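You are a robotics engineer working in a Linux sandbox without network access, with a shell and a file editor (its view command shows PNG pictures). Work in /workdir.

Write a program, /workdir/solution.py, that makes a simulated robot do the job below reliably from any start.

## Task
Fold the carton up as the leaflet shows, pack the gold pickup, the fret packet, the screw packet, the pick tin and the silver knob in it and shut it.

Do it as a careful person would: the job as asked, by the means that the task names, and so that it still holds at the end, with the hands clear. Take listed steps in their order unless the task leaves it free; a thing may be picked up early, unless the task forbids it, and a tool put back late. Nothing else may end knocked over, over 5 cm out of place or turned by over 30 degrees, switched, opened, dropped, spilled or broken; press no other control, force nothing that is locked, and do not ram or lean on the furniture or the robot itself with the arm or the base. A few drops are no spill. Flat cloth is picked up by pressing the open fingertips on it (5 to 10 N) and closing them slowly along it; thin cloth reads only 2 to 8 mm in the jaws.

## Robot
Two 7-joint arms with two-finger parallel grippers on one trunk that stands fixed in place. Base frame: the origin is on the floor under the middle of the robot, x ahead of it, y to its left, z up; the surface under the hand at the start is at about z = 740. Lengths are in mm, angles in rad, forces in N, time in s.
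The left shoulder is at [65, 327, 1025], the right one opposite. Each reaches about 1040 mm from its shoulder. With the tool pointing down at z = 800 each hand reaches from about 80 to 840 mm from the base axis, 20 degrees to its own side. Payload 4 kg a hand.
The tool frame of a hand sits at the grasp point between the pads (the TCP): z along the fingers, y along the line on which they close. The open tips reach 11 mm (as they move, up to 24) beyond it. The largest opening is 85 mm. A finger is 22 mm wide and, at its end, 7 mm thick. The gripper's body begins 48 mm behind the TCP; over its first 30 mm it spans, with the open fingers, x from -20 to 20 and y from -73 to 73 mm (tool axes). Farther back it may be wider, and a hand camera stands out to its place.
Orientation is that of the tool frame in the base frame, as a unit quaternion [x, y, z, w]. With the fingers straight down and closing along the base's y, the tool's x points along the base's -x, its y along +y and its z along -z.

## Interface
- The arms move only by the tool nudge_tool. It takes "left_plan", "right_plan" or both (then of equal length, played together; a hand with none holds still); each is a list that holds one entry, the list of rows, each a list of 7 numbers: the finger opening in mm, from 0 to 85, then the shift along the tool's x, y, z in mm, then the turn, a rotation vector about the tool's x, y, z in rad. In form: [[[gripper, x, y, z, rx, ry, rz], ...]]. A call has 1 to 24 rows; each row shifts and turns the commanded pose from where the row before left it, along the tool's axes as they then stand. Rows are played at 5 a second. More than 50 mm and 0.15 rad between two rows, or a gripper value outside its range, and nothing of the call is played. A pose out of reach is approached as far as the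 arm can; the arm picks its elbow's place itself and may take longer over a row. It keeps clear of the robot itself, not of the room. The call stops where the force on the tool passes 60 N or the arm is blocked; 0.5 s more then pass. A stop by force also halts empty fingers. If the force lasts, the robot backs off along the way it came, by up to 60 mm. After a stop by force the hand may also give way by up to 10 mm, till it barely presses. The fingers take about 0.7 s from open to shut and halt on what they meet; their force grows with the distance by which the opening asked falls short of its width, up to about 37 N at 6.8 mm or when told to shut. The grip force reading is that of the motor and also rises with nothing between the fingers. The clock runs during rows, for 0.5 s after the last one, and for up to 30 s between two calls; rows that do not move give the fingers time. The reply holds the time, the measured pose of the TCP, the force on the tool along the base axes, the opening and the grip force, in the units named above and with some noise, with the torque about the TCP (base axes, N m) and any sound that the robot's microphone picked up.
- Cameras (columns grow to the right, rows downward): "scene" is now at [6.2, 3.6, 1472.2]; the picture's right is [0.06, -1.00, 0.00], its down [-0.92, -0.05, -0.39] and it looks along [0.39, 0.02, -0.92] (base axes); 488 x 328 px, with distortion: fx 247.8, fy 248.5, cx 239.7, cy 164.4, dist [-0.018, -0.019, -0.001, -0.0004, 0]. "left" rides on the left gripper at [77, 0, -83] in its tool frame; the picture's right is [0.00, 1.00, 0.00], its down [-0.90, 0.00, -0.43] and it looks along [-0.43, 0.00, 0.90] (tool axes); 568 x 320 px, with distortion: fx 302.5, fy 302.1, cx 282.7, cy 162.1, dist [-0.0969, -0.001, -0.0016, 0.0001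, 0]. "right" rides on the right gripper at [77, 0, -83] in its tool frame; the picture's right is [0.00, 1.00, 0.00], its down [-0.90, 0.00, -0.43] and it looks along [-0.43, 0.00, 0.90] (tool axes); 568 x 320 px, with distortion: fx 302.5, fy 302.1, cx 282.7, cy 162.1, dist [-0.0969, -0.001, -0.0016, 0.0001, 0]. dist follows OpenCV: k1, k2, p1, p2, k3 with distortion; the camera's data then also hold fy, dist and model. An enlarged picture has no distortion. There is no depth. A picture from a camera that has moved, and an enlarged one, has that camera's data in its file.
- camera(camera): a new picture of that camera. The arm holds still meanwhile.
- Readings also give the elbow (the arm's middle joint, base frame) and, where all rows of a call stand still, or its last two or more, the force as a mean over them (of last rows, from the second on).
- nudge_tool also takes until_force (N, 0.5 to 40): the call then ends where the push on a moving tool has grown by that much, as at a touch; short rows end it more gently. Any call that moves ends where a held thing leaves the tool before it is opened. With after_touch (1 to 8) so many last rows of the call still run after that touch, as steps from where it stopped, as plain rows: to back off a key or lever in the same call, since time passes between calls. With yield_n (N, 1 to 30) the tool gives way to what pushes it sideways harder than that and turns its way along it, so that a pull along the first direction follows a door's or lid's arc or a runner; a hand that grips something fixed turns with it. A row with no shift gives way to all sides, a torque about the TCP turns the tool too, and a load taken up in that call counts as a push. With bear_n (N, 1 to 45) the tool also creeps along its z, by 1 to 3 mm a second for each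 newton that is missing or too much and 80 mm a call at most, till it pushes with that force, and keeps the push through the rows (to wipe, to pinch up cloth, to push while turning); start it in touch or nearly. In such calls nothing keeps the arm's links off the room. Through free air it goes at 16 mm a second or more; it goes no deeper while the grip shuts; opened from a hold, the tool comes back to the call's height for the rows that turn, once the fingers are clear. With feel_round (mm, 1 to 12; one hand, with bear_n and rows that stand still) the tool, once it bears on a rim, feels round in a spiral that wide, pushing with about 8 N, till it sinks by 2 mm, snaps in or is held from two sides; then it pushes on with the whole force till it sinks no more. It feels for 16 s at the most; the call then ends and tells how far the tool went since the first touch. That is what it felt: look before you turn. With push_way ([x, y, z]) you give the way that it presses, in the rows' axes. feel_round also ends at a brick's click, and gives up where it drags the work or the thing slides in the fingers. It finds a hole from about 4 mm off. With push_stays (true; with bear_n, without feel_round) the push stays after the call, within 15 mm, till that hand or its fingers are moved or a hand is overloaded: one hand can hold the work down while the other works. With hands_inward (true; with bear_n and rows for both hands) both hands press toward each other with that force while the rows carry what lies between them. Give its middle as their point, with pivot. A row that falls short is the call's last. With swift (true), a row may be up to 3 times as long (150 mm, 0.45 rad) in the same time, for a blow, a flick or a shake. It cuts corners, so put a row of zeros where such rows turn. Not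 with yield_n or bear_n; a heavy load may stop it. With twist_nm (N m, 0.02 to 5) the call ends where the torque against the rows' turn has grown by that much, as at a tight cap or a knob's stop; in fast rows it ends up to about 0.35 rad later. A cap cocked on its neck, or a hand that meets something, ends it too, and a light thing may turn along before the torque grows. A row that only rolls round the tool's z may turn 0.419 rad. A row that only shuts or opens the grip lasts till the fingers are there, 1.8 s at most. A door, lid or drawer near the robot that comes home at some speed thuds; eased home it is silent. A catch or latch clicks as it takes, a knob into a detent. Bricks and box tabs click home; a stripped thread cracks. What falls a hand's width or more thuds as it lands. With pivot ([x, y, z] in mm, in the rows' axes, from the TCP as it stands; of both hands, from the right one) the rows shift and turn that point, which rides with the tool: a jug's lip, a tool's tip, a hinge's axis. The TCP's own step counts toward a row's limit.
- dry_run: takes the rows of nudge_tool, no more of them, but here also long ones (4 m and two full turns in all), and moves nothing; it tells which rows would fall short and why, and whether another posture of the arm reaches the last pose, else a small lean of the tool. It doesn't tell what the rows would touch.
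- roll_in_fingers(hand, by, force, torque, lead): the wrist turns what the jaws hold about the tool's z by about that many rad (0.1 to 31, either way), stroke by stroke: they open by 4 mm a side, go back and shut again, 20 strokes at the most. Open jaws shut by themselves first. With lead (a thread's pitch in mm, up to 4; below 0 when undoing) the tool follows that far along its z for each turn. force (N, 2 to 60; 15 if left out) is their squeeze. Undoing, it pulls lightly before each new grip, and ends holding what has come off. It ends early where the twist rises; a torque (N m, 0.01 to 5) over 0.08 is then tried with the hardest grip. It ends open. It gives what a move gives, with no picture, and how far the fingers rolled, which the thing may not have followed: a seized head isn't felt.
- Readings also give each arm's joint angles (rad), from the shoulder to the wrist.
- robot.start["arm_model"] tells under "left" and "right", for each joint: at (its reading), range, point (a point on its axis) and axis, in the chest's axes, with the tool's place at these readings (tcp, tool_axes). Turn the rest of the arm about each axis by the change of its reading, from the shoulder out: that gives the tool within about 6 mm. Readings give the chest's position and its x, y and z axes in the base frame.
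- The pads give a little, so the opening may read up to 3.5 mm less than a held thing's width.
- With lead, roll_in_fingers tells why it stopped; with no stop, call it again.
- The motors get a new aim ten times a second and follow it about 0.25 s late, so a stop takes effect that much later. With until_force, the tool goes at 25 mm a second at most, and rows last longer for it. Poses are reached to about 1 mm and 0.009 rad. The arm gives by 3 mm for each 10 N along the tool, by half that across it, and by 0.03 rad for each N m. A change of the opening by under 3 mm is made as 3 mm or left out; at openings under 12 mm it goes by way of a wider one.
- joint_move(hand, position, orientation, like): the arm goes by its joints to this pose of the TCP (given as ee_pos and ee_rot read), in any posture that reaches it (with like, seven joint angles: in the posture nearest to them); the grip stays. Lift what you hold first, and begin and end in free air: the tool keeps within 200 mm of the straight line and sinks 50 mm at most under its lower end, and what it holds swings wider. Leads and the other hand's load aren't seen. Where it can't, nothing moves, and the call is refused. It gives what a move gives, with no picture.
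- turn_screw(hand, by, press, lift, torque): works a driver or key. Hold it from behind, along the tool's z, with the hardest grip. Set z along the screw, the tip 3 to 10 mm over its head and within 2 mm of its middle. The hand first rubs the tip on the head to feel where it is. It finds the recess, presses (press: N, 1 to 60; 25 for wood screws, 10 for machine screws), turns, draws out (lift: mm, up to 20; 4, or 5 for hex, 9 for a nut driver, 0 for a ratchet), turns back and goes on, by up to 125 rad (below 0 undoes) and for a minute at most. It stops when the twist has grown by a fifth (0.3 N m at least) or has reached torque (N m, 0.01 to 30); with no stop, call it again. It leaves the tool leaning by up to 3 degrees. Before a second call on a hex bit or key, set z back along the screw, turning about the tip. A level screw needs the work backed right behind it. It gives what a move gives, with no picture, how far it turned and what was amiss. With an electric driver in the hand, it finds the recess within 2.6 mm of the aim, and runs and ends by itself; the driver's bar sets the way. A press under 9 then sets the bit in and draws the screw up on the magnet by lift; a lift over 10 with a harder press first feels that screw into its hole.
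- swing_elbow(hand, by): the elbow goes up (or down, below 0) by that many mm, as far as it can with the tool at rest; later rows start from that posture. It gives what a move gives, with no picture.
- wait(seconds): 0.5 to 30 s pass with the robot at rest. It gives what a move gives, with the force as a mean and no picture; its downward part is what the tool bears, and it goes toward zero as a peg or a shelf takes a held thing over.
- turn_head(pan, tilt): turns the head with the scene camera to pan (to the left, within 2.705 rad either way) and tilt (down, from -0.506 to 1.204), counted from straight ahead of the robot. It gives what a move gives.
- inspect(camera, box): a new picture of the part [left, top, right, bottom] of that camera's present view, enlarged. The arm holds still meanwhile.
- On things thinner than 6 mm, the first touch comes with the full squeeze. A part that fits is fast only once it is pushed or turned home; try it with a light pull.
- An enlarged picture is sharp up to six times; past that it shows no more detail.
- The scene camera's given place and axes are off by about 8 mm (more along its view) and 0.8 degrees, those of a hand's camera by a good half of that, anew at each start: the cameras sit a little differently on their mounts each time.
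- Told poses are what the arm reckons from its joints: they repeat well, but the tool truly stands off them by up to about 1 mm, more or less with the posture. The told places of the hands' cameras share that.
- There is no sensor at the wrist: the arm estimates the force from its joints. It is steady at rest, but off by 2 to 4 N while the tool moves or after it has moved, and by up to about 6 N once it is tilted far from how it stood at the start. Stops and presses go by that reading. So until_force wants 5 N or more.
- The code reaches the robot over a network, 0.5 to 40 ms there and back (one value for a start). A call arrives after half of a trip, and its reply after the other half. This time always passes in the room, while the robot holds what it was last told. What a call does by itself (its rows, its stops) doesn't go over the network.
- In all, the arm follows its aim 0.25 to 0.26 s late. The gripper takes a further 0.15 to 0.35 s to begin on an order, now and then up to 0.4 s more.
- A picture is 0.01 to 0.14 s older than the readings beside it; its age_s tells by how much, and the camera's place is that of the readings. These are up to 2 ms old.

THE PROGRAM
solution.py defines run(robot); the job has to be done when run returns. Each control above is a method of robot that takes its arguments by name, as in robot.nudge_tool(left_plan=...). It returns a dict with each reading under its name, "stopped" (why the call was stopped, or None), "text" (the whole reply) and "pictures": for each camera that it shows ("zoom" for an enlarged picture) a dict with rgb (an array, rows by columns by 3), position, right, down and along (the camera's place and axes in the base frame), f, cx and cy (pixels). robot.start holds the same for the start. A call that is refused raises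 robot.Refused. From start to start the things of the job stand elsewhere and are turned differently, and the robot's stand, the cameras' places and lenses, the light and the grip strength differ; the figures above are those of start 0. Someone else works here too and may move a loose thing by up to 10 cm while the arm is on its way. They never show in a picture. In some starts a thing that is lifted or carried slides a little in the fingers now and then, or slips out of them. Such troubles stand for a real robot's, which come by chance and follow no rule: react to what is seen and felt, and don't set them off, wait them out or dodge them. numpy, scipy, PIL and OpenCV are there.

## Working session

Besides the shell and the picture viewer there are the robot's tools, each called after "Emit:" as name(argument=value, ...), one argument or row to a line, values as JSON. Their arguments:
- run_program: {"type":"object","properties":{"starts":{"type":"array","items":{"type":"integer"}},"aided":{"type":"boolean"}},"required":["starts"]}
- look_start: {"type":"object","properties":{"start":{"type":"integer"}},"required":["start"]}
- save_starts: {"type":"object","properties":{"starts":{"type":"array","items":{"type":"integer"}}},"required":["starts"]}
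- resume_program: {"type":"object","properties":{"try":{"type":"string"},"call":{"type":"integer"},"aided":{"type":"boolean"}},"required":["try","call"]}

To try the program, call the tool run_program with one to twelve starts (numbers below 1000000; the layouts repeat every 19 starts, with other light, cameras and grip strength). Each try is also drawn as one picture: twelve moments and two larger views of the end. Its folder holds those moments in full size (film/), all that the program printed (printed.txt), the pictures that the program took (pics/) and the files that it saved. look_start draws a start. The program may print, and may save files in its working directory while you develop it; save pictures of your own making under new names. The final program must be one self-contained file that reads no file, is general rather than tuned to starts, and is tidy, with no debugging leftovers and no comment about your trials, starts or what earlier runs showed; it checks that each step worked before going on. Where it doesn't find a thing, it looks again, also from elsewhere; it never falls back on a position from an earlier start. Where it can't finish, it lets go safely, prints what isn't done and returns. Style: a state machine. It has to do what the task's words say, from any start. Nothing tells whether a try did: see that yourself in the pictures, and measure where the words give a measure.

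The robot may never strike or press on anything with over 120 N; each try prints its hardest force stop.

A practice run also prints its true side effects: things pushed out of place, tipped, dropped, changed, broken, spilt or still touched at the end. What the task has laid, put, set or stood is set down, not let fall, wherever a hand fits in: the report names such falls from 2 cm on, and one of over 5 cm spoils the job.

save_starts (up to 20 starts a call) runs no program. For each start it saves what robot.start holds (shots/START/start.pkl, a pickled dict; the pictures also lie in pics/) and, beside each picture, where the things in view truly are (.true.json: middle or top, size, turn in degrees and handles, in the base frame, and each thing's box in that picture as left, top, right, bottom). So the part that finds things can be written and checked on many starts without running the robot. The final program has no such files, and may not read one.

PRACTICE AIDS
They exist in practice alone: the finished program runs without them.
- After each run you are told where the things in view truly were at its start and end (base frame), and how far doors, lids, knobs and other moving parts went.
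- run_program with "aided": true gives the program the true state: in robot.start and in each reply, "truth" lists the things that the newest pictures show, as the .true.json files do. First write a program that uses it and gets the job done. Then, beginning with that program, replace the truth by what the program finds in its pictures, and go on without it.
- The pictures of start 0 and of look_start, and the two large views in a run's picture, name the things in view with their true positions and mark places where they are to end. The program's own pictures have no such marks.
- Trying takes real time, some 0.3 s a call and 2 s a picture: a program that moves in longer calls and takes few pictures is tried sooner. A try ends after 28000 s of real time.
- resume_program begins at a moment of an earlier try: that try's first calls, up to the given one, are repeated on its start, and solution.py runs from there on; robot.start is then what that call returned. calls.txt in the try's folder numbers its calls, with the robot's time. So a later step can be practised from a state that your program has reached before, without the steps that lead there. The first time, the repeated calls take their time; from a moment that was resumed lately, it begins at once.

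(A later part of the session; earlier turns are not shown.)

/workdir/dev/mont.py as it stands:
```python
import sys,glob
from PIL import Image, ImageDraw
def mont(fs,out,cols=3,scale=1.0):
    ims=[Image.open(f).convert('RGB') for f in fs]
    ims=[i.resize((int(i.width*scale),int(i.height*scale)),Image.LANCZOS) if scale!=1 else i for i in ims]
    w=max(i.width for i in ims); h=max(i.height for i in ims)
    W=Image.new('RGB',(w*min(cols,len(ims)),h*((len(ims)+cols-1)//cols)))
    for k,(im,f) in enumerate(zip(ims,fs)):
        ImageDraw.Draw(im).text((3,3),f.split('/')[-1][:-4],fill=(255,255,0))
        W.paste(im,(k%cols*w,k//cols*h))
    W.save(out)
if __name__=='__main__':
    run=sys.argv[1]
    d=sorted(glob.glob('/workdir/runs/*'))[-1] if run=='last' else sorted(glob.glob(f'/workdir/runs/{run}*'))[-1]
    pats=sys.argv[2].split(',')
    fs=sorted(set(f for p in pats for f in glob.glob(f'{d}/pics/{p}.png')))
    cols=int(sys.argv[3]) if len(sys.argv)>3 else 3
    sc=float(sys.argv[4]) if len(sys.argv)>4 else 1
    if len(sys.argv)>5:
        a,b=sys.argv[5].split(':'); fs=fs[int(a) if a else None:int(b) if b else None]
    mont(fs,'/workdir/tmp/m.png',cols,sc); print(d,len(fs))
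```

Emit:
run_program(
  starts=[19,22,23,31,32,35],
  aided=true,
)

```text
start 19: the program ran to its end; ended at 37 s after 25 calls; force stops 0; side effects: none; picture: runs/037_start19/film.png
truly, at the start (base frame, mm): carton middle [385.0, 260.0, 741.0], turned -110.0 degrees; gold pickup middle [607.0, -20.0, 751.0], turned 160.0 degrees; carton inside top [386.0, 259.0, 743.0], turned -110.0 degrees; fret packet middle [343.0, -54.0, 749.0], turned -101.0 degrees; screw packet middle [458.0, -96.0, 750.0], turned 148.0 degrees; pick tin middle [441.0, 31.0, 748.0], turned -151.0 degrees; silver knob middle [373.0, 57.0, 750.0], turned -70.0 degrees; carton left back ear middle [515.0, 345.0, 741.0], turned to 0.0 degrees (shut 90.0, open 0.0); carton back wall middle [472.0, 228.0, 741.0], turned to -0.0 degrees (shut 90.0, open 0.0); carton left lid wing middle [596.0, 304.0, 741.0], turned to 0.0 degrees (shut 90.0, open 0.0); carton lid middle [554.0, 198.0, 741.0], turned to -0.0 degrees (shut 90.0, open 0.0); thumbwheel post middle [490.0, -244.0, 760.0], turned -90.0 degrees; carton left side middle [428.0, 377.0, 741.0], turned to 0.0 degrees (shut 90.0, open 0.0); thumbwheel post middle [490.0, -288.0, 760.0], turned -90.0 degrees; amber volume knob middle [420.0, -225.0, 748.0], turned -90.0 degrees; carton lid flap middle [632.0, 169.0, 741.0], turned to 0.0 degrees (shut 90.0, open 0.0)
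truly, at the end (base frame, mm): carton middle [385.0, 260.0, 741.0], turned -110.0 degrees; gold pickup middle [607.0, -20.0, 751.0], turned 160.0 degrees; carton inside top [386.0, 259.0, 743.0], turned -110.0 degrees; fret packet middle [343.0, -54.0, 749.0], turned -101.0 degrees; screw packet middle [458.0, -96.0, 750.0], turned 148.0 degrees; pick tin middle [441.0, 31.0, 748.0], turned -151.0 degrees; silver knob middle [373.0, 57.0, 750.0], turned -70.0 degrees; carton right back ear middle [428.0, 111.0, 741.0], turned to 0.0 degrees (shut 90.0, open 0.0); carton right side middle [342.0, 142.0, 741.0], turned to 0.0 degrees (shut 90.0, open 0.0); carton right lid wing middle [517.0, 89.0, 741.0], turned to 0.0 degrees (shut 90.0, open 0.0); carton right front ear middle [253.0, 175.0, 741.0], turned to -0.0 degrees (shut 90.0, open 0.0); carton back wall middle [472.0, 228.0, 741.0], turned to -0.0 degrees (shut 90.0, open 0.0); carton lid middle [554.0, 198.0, 741.0], turned to -0.0 degrees (shut 90.0, open 0.0); carton front wall middle [298.0, 292.0, 741.0], turned to -0.0 degrees (shut 90.0, open 0.0); carton wall top middle [273.0, 301.0, 741.0], turned to -0.0 degrees (shut 90.0, open 0.0); carton lid flap middle [632.0, 169.0, 741.0], turned to 0.0 degrees (shut 90.0, open 0.0)
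truly, parts that move: carton left back ear turns from 90 (shut) to 0 (open) degrees: 0 at the start, 0 to 0 on the way, 0 at the end; carton back wall turns from 90 (shut) to 0 (open) degrees: -0 at the start, -0 to -0 on the way, -0 at the end; carton left lid wing turns from 90 (shut) to 0 (open) degrees: 0 at the start, 0 to 0 on the way, 0 at the end; carton lid turns from 90 (shut) to 0 (open) degrees: -0 at the start, -0 to -0 on the way, -0 at the end; carton left side turns from 90 (shut) to 0 (open) degrees: 0 at the start, 0 to 0 on the way, 0 at the end; carton lid flap turns from 90 (shut) to 0 (open) degrees: 0 at the start, 0 to 0 on the way, 0 at the end; carton left front ear turns from 90 (shut) to 0 (open) degrees: -0 at the start, -0 to -0 on the way, -0 at the end; carton inner wall turns from 90 (shut) to 0 (open) degrees: -0 at the start, -0 to -0 on the way, -0 at the end
left [-1.6  0.7 -2.1  1.8  0.6  1.7  2.6] 4.6 [ 0. -0.  0.]
right [-1.6  0.7 -2.1  1.8  0.6  1.7  2.6] 10.7 [0. 0. 0.]
['amber volume knob', 'black tone knob', 'box leaflet', 'fret packet', 'gold pickup', 'knurled gold stud', 'knurled switch nut', 'pick tin', 'saddle bridge', 'screw packet', 'silver knob', 'thumbwheel post']

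start 22: the program ran to its end; ended at 48 s after 25 calls; force stops 0; side effects: none; picture: runs/037_start22/film.png
truly, at the start (base frame, mm): carton middle [487.0, 126.0, 741.0], turned -64.0 degrees; gold pickup middle [289.0, -108.0, 751.0], turned -29.0 degrees; carton inside top [489.0, 127.0, 743.0], turned -64.0 degrees; fret packet middle [292.0, -292.0, 749.0], turned 114.0 degrees; screw packet middle [385.0, -201.0, 750.0], turned -35.0 degrees; pick tin middle [497.0, -210.0, 748.0], turned 114.0 degrees; silver knob middle [556.0, -63.0, 750.0], turned -17.0 degrees; thumbwheel post middle [440.0, -444.0, 760.0], turned -90.0 degrees; thumbwheel post middle [440.0, -488.0, 760.0], turned -90.0 degrees; gold tailpiece middle [562.0, -510.0, 747.0], turned 0.0 degrees; saddle bridge middle [510.0, -510.0, 746.0], turned 0.0 degrees; knurled gold stud middle [440.0, -532.0, 756.0], turned -90.0 degrees; amber volume knob middle [370.0, -425.0, 748.0], turned -90.0 degrees; carton front wall middle [404.0, 86.0, 741.0], turned to -0.0 degrees (shut 90.0, open 0.0); black tone knob middle [370.0, -481.0, 748.0], turned -90.0 degrees; carton wall top middle [380.0, 74.0, 741.0], turned to -0.0 degrees (shut 90.0, open 0.0)
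truly, at the end (base frame, mm): carton middle [487.0, 126.0, 741.0], turned -64.0 degrees; gold pickup middle [289.0, -108.0, 751.0], turned -29.0 degrees; carton inside top [489.0, 127.0, 743.0], turned -64.0 degrees; fret packet middle [292.0, -292.0, 749.0], turned 114.0 degrees; screw packet middle [385.0, -201.0, 750.0], turned -35.0 degrees; pick tin middle [497.0, -210.0, 748.0], turned 114.0 degrees; silver knob middle [556.0, -63.0, 750.0], turned -17.0 degrees; carton right side middle [542.0, 14.0, 741.0], turned to 0.0 degrees (shut 90.0, open 0.0); carton right front ear middle [456.0, -27.0, 741.0], turned to -0.0 degrees (shut 90.0, open 0.0); carton right back ear middle [625.0, 54.0, 741.0], turned to 0.0 degrees (shut 90.0, open 0.0); carton front wall middle [404.0, 86.0, 741.0], turned to -0.0 degrees (shut 90.0, open 0.0); box leaflet middle [794.0, -133.0, 873.0], turned -95.0 degrees; carton right lid wing middle [702.0, 103.0, 741.0], turned to 0.0 degrees (shut 90.0, open 0.0); carton wall top middle [380.0, 74.0, 741.0], turned to -0.0 degrees (shut 90.0, open 0.0); carton back wall middle [571.0, 167.0, 741.0], turned to -0.0 degrees (shut 90.0, open 0.0); carton inner wall middle [356.0, 63.0, 741.0], turned to 0.0 degrees (shut 90.0, open 0.0)
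truly, parts that move: carton front wall turns from 90 (shut) to 0 (open) degrees: -0 at the start, -0 to -0 on the way, -0 at the end; carton wall top turns from 90 (shut) to 0 (open) degrees: -0 at the start, -0 to -0 on the way, -0 at the end; carton left side turns from 90 (shut) to 0 (open) degrees: 0 at the start, 0 to 0 on the way, 0 at the end; carton back wall turns from 90 (shut) to 0 (open) degrees: -0 at the start, -0 to -0 on the way, -0 at the end; carton lid turns from 90 (shut) to 0 (open) degrees: 0 at the start, 0 to 0 on the way, 0 at the end; carton left back ear turns from 90 (shut) to 0 (open) degrees: 0 at the start, 0 to 0 on the way, 0 at the end; carton right back ear turns from 90 (shut) to 0 (open) degrees: 0 at the start, 0 to 0 on the way, 0 at the end; carton right side turns from 90 (shut) to 0 (open) degrees: 0 at the start, 0 to 0 on the way, 0 at the end
left [-1.6  0.7 -2.1  1.8  0.6  1.7  2.6] 7.0 [-0. -1.  0.]
right [-1.6  0.7 -2.1  1.8  0.6  1.7  2.6] 24.1 [-0.  1. -0.]
['amber volume knob', 'black tone knob', 'box leaflet', 'fret packet', 'gold pickup', 'knurled gold stud', 'knurled switch nut', 'pick tin', 'saddle bridge', 'screw packet', 'silver knob', 'thumbwheel post']

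start 23: the program ran to its end; ended at 40 s after 25 calls; force stops 0; side effects: none; picture: runs/037_start23/film.png
truly, at the start (base frame, mm): carton middle [620.0, 238.0, 741.0], turned -166.0 degrees; gold pickup middle [837.0, 38.0, 751.0], turned 25.0 degrees; carton inside top [620.0, 237.0, 743.0], turned -166.0 degrees; fret packet middle [737.0, -211.0, 749.0], turned -107.0 degrees; screw packet middle [570.0, -92.0, 750.0], turned 135.0 degrees; pick tin middle [823.0, -101.0, 748.0], turned -120.0 degrees; silver knob middle [619.0, -148.0, 750.0], turned -55.0 degrees; carton right side middle [498.0, 208.0, 741.0], turned to 0.0 degrees (shut 90.0, open 0.0); carton right front ear middle [476.0, 300.0, 741.0], turned to -0.0 degrees (shut 90.0, open 0.0); carton right back ear middle [521.0, 119.0, 741.0], turned to 0.0 degrees (shut 90.0, open 0.0); carton front wall middle [597.0, 328.0, 741.0], turned to -0.0 degrees (shut 90.0, open 0.0); carton wall top middle [591.0, 354.0, 741.0], turned to -0.0 degrees (shut 90.0, open 0.0); carton back wall middle [642.0, 148.0, 741.0], turned to -0.0 degrees (shut 90.0, open 0.0); carton inner wall middle [585.0, 380.0, 741.0], turned to 0.0 degrees (shut 90.0, open 0.0); carton right lid wing middle [553.0, 33.0, 741.0], turned to 0.0 degrees (shut 90.0, open 0.0); carton lid middle [663.0, 63.0, 741.0], turned to -0.0 degrees (shut 90.0, open 0.0)
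truly, at the end (base frame, mm): carton middle [620.0, 238.0, 741.0], turned -166.0 degrees; gold pickup middle [837.0, 38.0, 751.0], turned 25.0 degrees; carton inside top [620.0, 237.0, 743.0], turned -166.0 degrees; fret packet middle [737.0, -211.0, 749.0], turned -107.0 degrees; screw packet middle [570.0, -92.0, 750.0], turned 135.0 degrees; pick tin middle [823.0, -101.0, 748.0], turned -120.0 degrees; silver knob middle [619.0, -148.0, 750.0], turned -55.0 degrees; carton lid flap middle [683.0, -17.0, 741.0], turned to 0.0 degrees (shut 90.0, open 0.0); carton right lid wing middle [553.0, 33.0, 741.0], turned to 0.0 degrees (shut 90.0, open 0.0); carton lid middle [663.0, 63.0, 741.0], turned to -0.0 degrees (shut 90.0, open 0.0); amber volume knob middle [845.0, -251.0, 748.0], turned -45.0 degrees; carton left lid wing middle [775.0, 88.0, 741.0], turned to 0.0 degrees (shut 90.0, open 0.0); carton right back ear middle [521.0, 119.0, 741.0], turned to 0.0 degrees (shut 90.0, open 0.0); black tone knob middle [885.0, -291.0, 748.0], turned -45.0 degrees; carton back wall middle [642.0, 148.0, 741.0], turned to -0.0 degrees (shut 90.0, open 0.0); care case middle [407.0, 583.0, 756.0], turned -45.0 degrees
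truly, parts that move: carton right side turns from 90 (shut) to 0 (open) degrees: 0 at the start, 0 to 0 on the way, 0 at the end; carton right front ear turns from 90 (shut) to 0 (open) degrees: -0 at the start, -0 to -0 on the way, -0 at the end; carton right back ear turns from 90 (shut) to 0 (open) degrees: 0 at the start, 0 to 0 on the way, 0 at the end; carton front wall turns from 90 (shut) to 0 (open) degrees: -0 at the start, -0 to -0 on the way, -0 at the end; carton wall top turns from 90 (shut) to 0 (open) degrees: -0 at the start, -0 to -0 on the way, -0 at the end; carton back wall turns from 90 (shut) to 0 (open) degrees: -0 at the start, -0 to -0 on the way, -0 at the end; carton inner wall turns from 90 (shut) to 0 (open) degrees: 0 at the start, 0 to 0 on the way, 0 at the end; carton right lid wing turns from 90 (shut) to 0 (open) degrees: 0 at the start, 0 to 0 on the way, 0 at the end
left [-1.6  0.7 -2.1  1.8  0.6  1.7  2.6] 5.4 [-0. -0.  0.]
right [-1.6  0.7 -2.1  1.8  0.6  1.7  2.6] 10.8 [ 0.  0. -0.]
gold pickup 853.9373513320518 29.492153216677483 [ -1.70992917 -10.10909864  -1.68258912]
fret packet 681.9384136415839 0.0 [-2.4 -8.9 -1. ]
screw packet 557.0008976653448 0.0 [-1.4 -9.4 -2.1]
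pick tin 790.9740830141023 17.651436011829393 [ -2.09868192 -10.3985516   -2.00619802]
silver knob 582.2001374098086 0.0 [ -1.8 -10.4  -1.4]
['amber volume knob', 'black tone knob', 'care case', 'fret packet', 'gold pickup', 'gold tailpiece', 'knurled gold stud', 'knurled switch nut', 'pick tin', 'saddle bridge', 'screw packet', 'silver knob', 'thumbwheel post']

start 31: the program ran to its end; ended at 49 s after 25 calls; force stops 0; side effects: none; picture: runs/037_start31/film.png
truly, at the start (base frame, mm): carton middle [421.0, -4.0, 741.0], turned -108.0 degrees; gold pickup middle [458.0, -215.0, 751.0], turned 95.0 degrees; carton inside top [423.0, -4.0, 743.0], turned -108.0 degrees; fret packet middle [477.0, -323.0, 749.0], turned 134.0 degrees; screw packet middle [338.0, -339.0, 750.0], turned 138.0 degrees; pick tin middle [567.0, -275.0, 748.0], turned 76.0 degrees; silver knob middle [522.0, -189.0, 750.0], turned 17.0 degrees; thumbwheel post middle [490.0, -444.0, 760.0], turned -90.0 degrees; thumbwheel post middle [490.0, -488.0, 760.0], turned -90.0 degrees; knurled gold stud middle [490.0, -532.0, 756.0], turned -90.0 degrees; amber volume knob middle [420.0, -425.0, 748.0], turned -90.0 degrees; black tone knob middle [420.0, -481.0, 748.0], turned -90.0 degrees; knurled gold stud middle [490.0, -576.0, 756.0], turned -90.0 degrees; amber volume knob middle [420.0, -537.0, 748.0], turned -90.0 degrees; saddle bridge middle [560.0, -510.0, 746.0], turned 0.0 degrees; carton front wall middle [333.0, 25.0, 741.0], turned to -0.0 degrees (shut 90.0, open 0.0)
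truly, at the end (base frame, mm): carton middle [421.0, -4.0, 741.0], turned -108.0 degrees; gold pickup middle [458.0, -215.0, 751.0], turned 95.0 degrees; carton inside top [423.0, -4.0, 743.0], turned -108.0 degrees; fret packet middle [477.0, -323.0, 749.0], turned 134.0 degrees; screw packet middle [338.0, -339.0, 750.0], turned 138.0 degrees; pick tin middle [567.0, -275.0, 748.0], turned 76.0 degrees; silver knob middle [522.0, -189.0, 750.0], turned 17.0 degrees; carton right lid wing middle [560.0, -169.0, 741.0], turned to 0.0 degrees (shut 90.0, open 0.0); carton right back ear middle [470.0, -151.0, 741.0], turned to 0.0 degrees (shut 90.0, open 0.0); carton lid middle [593.0, -60.0, 741.0], turned to -0.0 degrees (shut 90.0, open 0.0); carton right side middle [383.0, -123.0, 741.0], turned to 0.0 degrees (shut 90.0, open 0.0); carton back wall middle [510.0, -32.0, 741.0], turned to -0.0 degrees (shut 90.0, open 0.0); carton lid flap middle [672.0, -85.0, 741.0], turned to 0.0 degrees (shut 90.0, open 0.0); thumbwheel post middle [490.0, -444.0, 760.0], turned -90.0 degrees; carton right front ear middle [292.0, -93.0, 741.0], turned to -0.0 degrees (shut 90.0, open 0.0); amber volume knob middle [420.0, -425.0, 748.0], turned -90.0 degrees
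truly, parts that move: carton front wall turns from 90 (shut) to 0 (open) degrees: -0 at the start, -0 to -0 on the way, -0 at the end; carton back wall turns from 90 (shut) to 0 (open) degrees: -0 at the start, -0 to -0 on the way, -0 at the end; carton lid turns from 90 (shut) to 0 (open) degrees: -0 at the start, -0 to -0 on the way, -0 at the end; carton right back ear turns from 90 (shut) to 0 (open) degrees: 0 at the start, 0 to 0 on the way, 0 at the end; carton left back ear turns from 90 (shut) to 0 (open) degrees: 0 at the start, 0 to 0 on the way, 0 at the end; carton right side turns from 90 (shut) to 0 (open) degrees: 0 at the start, 0 to 0 on the way, 0 at the end; carton left side turns from 90 (shut) to 0 (open) degrees: 0 at the start, 0 to 0 on the way, 0 at the end; carton right lid wing turns from 90 (shut) to 0 (open) degrees: 0 at the start, 0 to 0 on the way, 0 at the end
left [-1.6  0.7 -2.1  1.8  0.6  1.7  2.6] 8.3 [ 1.  0. -0.]
right [-1.6  0.7 -2.1  1.8  0.6  1.7  2.6] 25.2 [ 0.  0. -0.]
['amber volume knob', 'black tone knob', 'fret packet', 'gold pickup', 'gold tailpiece', 'knurled gold stud', 'knurled switch nut', 'pick tin', 'saddle bridge', 'screw packet', 'silver knob', 'switch tip', 'thumbwheel post']

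start 32: the program ran to its end; ended at 32 s after 25 calls; force stops 0; side effects: none; picture: runs/037_start32/film.png
truly, at the start (base frame, mm): carton middle [514.0, 103.0, 741.0], turned -39.0 degrees; gold pickup middle [610.0, -132.0, 751.0], turned 9.0 degrees; carton inside top [515.0, 104.0, 743.0], turned -39.0 degrees; fret packet middle [696.0, -16.0, 749.0], turned -71.0 degrees; screw packet middle [847.0, -117.0, 750.0], turned -176.0 degrees; pick tin middle [799.0, 61.0, 748.0], turned 49.0 degrees; silver knob middle [810.0, -52.0, 750.0], turned 28.0 degrees; carton left back ear middle [474.0, 253.0, 741.0], turned to 0.0 degrees (shut 90.0, open 0.0); carton left lid wing middle [539.0, 318.0, 741.0], turned to 0.0 degrees (shut 90.0, open 0.0); carton left side middle [416.0, 181.0, 741.0], turned to 0.0 degrees (shut 90.0, open 0.0); carton back wall middle [572.0, 175.0, 741.0], turned to -0.0 degrees (shut 90.0, open 0.0); carton lid middle [627.0, 244.0, 741.0], turned to -0.0 degrees (shut 90.0, open 0.0); carton left front ear middle [357.0, 107.0, 741.0], turned to -0.0 degrees (shut 90.0, open 0.0); carton right front ear middle [553.0, -49.0, 741.0], turned to -0.0 degrees (shut 90.0, open 0.0); carton lid flap middle [678.0, 309.0, 741.0], turned to 0.0 degrees (shut 90.0, open 0.0); carton front wall middle [456.0, 30.0, 741.0], turned to -0.0 degrees (shut 90.0, open 0.0)
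truly, at the end (base frame, mm): carton middle [514.0, 103.0, 741.0], turned -39.0 degrees; gold pickup middle [610.0, -132.0, 751.0], turned 9.0 degrees; carton inside top [515.0, 104.0, 743.0], turned -39.0 degrees; fret packet middle [696.0, -16.0, 749.0], turned -71.0 degrees; screw packet middle [847.0, -117.0, 750.0], turned -176.0 degrees; pick tin middle [799.0, 61.0, 748.0], turned 49.0 degrees; silver knob middle [810.0, -52.0, 750.0], turned 28.0 degrees; thumbwheel post middle [908.0, -215.0, 760.0], turned -45.0 degrees; carton right side middle [612.0, 25.0, 741.0], turned to 0.0 degrees (shut 90.0, open 0.0); amber volume knob middle [845.0, -251.0, 748.0], turned -45.0 degrees; carton right back ear middle [669.0, 97.0, 741.0], turned to 0.0 degrees (shut 90.0, open 0.0); carton right front ear middle [553.0, -49.0, 741.0], turned to -0.0 degrees (shut 90.0, open 0.0); thumbwheel post middle [939.0, -246.0, 760.0], turned -45.0 degrees; black tone knob middle [885.0, -291.0, 748.0], turned -45.0 degrees; carton right lid wing middle [718.0, 174.0, 741.0], turned to 0.0 degrees (shut 90.0, open 0.0); saddle bridge middle [1004.0, -212.0, 746.0], turned 45.0 degrees
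truly, parts that move: carton left back ear turns from 90 (shut) to 0 (open) degrees: 0 at the start, 0 to 0 on the way, 0 at the end; carton left lid wing turns from 90 (shut) to 0 (open) degrees: 0 at the start, 0 to 0 on the way, 0 at the end; carton left side turns from 90 (shut) to 0 (open) degrees: 0 at the start, 0 to 0 on the way, 0 at the end; carton back wall turns from 90 (shut) to 0 (open) degrees: -0 at the start, -0 to -0 on the way, -0 at the end; carton lid turns from 90 (shut) to 0 (open) degrees: -0 at the start, -0 to -0 on the way, -0 at the end; carton left front ear turns from 90 (shut) to 0 (open) degrees: -0 at the start, -0 to -0 on the way, -0 at the end; carton right front ear turns from 90 (shut) to 0 (open) degrees: -0 at the start, -0 to -0 on the way, -0 at the end; carton lid flap turns from 90 (shut) to 0 (open) degrees: 0 at the start, 0 to 0 on the way, 0 at the end
left [-1.6  0.7 -2.1  1.8  0.6  1.7  2.6] 5.9 [-0.  0. -0.]
right [-1.6  0.7 -2.1  1.8  0.6  1.7  2.6] 10.9 [ 0.  0. -0.]
fret packet 703.478500026831 2.3197362997687043 [ 1.91108781 -1.66806924 -2.02526269]
['amber volume knob', 'black tone knob', 'box leaflet', 'care case', 'fret packet', 'gold pickup', 'gold tailpiece', 'knurled gold stud', 'knurled switch nut', 'pick tin', 'saddle bridge', 'screw packet', 'silver knob', 'thumbwheel post']

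start 35: the program ran to its end; ended at 50 s after 25 calls; force stops 0; side effects: none; picture: runs/037_start35/film.png
truly, at the start (base frame, mm): carton middle [528.0, 75.0, 741.0], turned -178.0 degrees; gold pickup middle [260.0, 3.0, 751.0], turned -32.0 degrees; carton inside top [528.0, 73.0, 743.0], turned -178.0 degrees; fret packet middle [293.0, -329.0, 749.0], turned 144.0 degrees; screw packet middle [322.0, -158.0, 750.0], turned 55.0 degrees; pick tin middle [484.0, -284.0, 748.0], turned 23.0 degrees; silver knob middle [409.0, -280.0, 750.0], turned -110.0 degrees; thumbwheel post middle [440.0, -444.0, 760.0], turned -90.0 degrees; thumbwheel post middle [440.0, -488.0, 760.0], turned -90.0 degrees; saddle bridge middle [510.0, -510.0, 746.0], turned 0.0 degrees; amber volume knob middle [370.0, -425.0, 748.0], turned -90.0 degrees; knurled gold stud middle [440.0, -532.0, 756.0], turned -90.0 degrees; gold tailpiece middle [562.0, -510.0, 747.0], turned 0.0 degrees; carton right side middle [402.0, 71.0, 741.0], turned to 0.0 degrees (shut 90.0, open 0.0); black tone knob middle [370.0, -481.0, 748.0], turned -90.0 degrees; carton right front ear middle [400.0, 166.0, 741.0], turned to -0.0 degrees (shut 90.0, open 0.0)
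truly, at the end (base frame, mm): carton middle [528.0, 75.0, 741.0], turned -178.0 degrees; gold pickup middle [260.0, 3.0, 751.0], turned -32.0 degrees; carton inside top [528.0, 73.0, 743.0], turned -178.0 degrees; fret packet middle [293.0, -329.0, 749.0], turned 144.0 degrees; screw packet middle [322.0, -158.0, 750.0], turned 55.0 degrees; pick tin middle [484.0, -284.0, 748.0], turned 23.0 degrees; silver knob middle [409.0, -280.0, 750.0], turned -110.0 degrees; amber volume knob middle [370.0, -425.0, 748.0], turned -90.0 degrees; carton lid flap middle [535.0, -188.0, 741.0], turned to 0.0 degrees (shut 90.0, open 0.0); thumbwheel post middle [440.0, -444.0, 760.0], turned -90.0 degrees; carton right lid wing middle [418.0, -111.0, 741.0], turned to 0.0 degrees (shut 90.0, open 0.0); black tone knob middle [370.0, -481.0, 748.0], turned -90.0 degrees; thumbwheel post middle [440.0, -488.0, 760.0], turned -90.0 degrees; carton lid middle [532.0, -105.0, 741.0], turned to -0.0 degrees (shut 90.0, open 0.0); knurled switch nut middle [300.0, -470.0, 743.0], turned -90.0 degrees; knurled gold stud middle [440.0, -532.0, 756.0], turned -90.0 degrees
truly, parts that move: carton right side turns from 90 (shut) to 0 (open) degrees: 0 at the start, 0 to 0 on the way, 0 at the end; carton right front ear turns from 90 (shut) to 0 (open) degrees: -0 at the start, -0 to -0 on the way, -0 at the end; carton lid flap turns from 90 (shut) to 0 (open) degrees: 0 at the start, 0 to 0 on the way, 0 at the end; carton back wall turns from 90 (shut) to 0 (open) degrees: -0 at the start, -0 to -0 on the way, -0 at the end; carton lid turns from 90 (shut) to 0 (open) degrees: -0 at the start, -0 to -0 on the way, -0 at the end; carton left back ear turns from 90 (shut) to 0 (open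) degrees: 0 at the start, 0 to 0 on the way, 0 at the end; carton right back ear turns from 90 (shut) to 0 (open) degrees: 0 at the start, 0 to 0 on the way, 0 at the end; carton left side turns from 90 (shut) to 0 (open) degrees: 0 at the start, 0 to 0 on the way, 0 at the end
left [-1.6  0.7 -2.1  1.8  0.6  1.7  2.6] 6.4 [0. 0. 0.]
right [-1.6  0.7 -2.1  1.8  0.6  1.7  2.6] 23.6 [0. 0. 1.]
['amber volume knob', 'black tone knob', 'fret packet', 'gold pickup', 'gold tailpiece', 'knurled gold stud', 'knurled switch nut', 'pick tin', 'saddle bridge', 'screw packet', 'silver knob', 'thumbwheel post']
```

```bash
cd /workdir; ls runs/037_start23/pics | head -30; python - <<'E'
import glob,sys; sys.path.insert(0,'dev')
from mont import mont
fs=[]
for s in (19,23,31,35):
    P=sorted(glob.glob(f'runs/037_start{s}/pics/*.png')); P=[p for p in P if '/000_' not in p]
    fs+=[P[0],P[1],P[2]]
mont(fs,'tmp/m.png',3,1.0)
fs=[]
for s in (19,23,32):
    P=sorted(glob.glob(f'runs/037_start{s}/pics/*right.png')); P=[p for p in P if '/000_' not in p]
    fs+=P
mont(fs,'tmp/m2.png',4,0.75)
E
```

```text
000_left.json
000_left.png
000_right.json
000_right.png
000_scene.json
000_scene.png
008_scene.json
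008_scene.png
009_zoom.json
009_zoom.png
010_zoom.json
010_zoom.png
011_zoom.json
011_zoom.png
013_right.json
013_right.png
016_right.json
016_right.png
018_right.json
018_right.png
021_right.json
021_right.png
023_right.json
023_right.png
026_right.json
026_right.png
028_right.json
028_right.png
030_right.json
030_right.png
```

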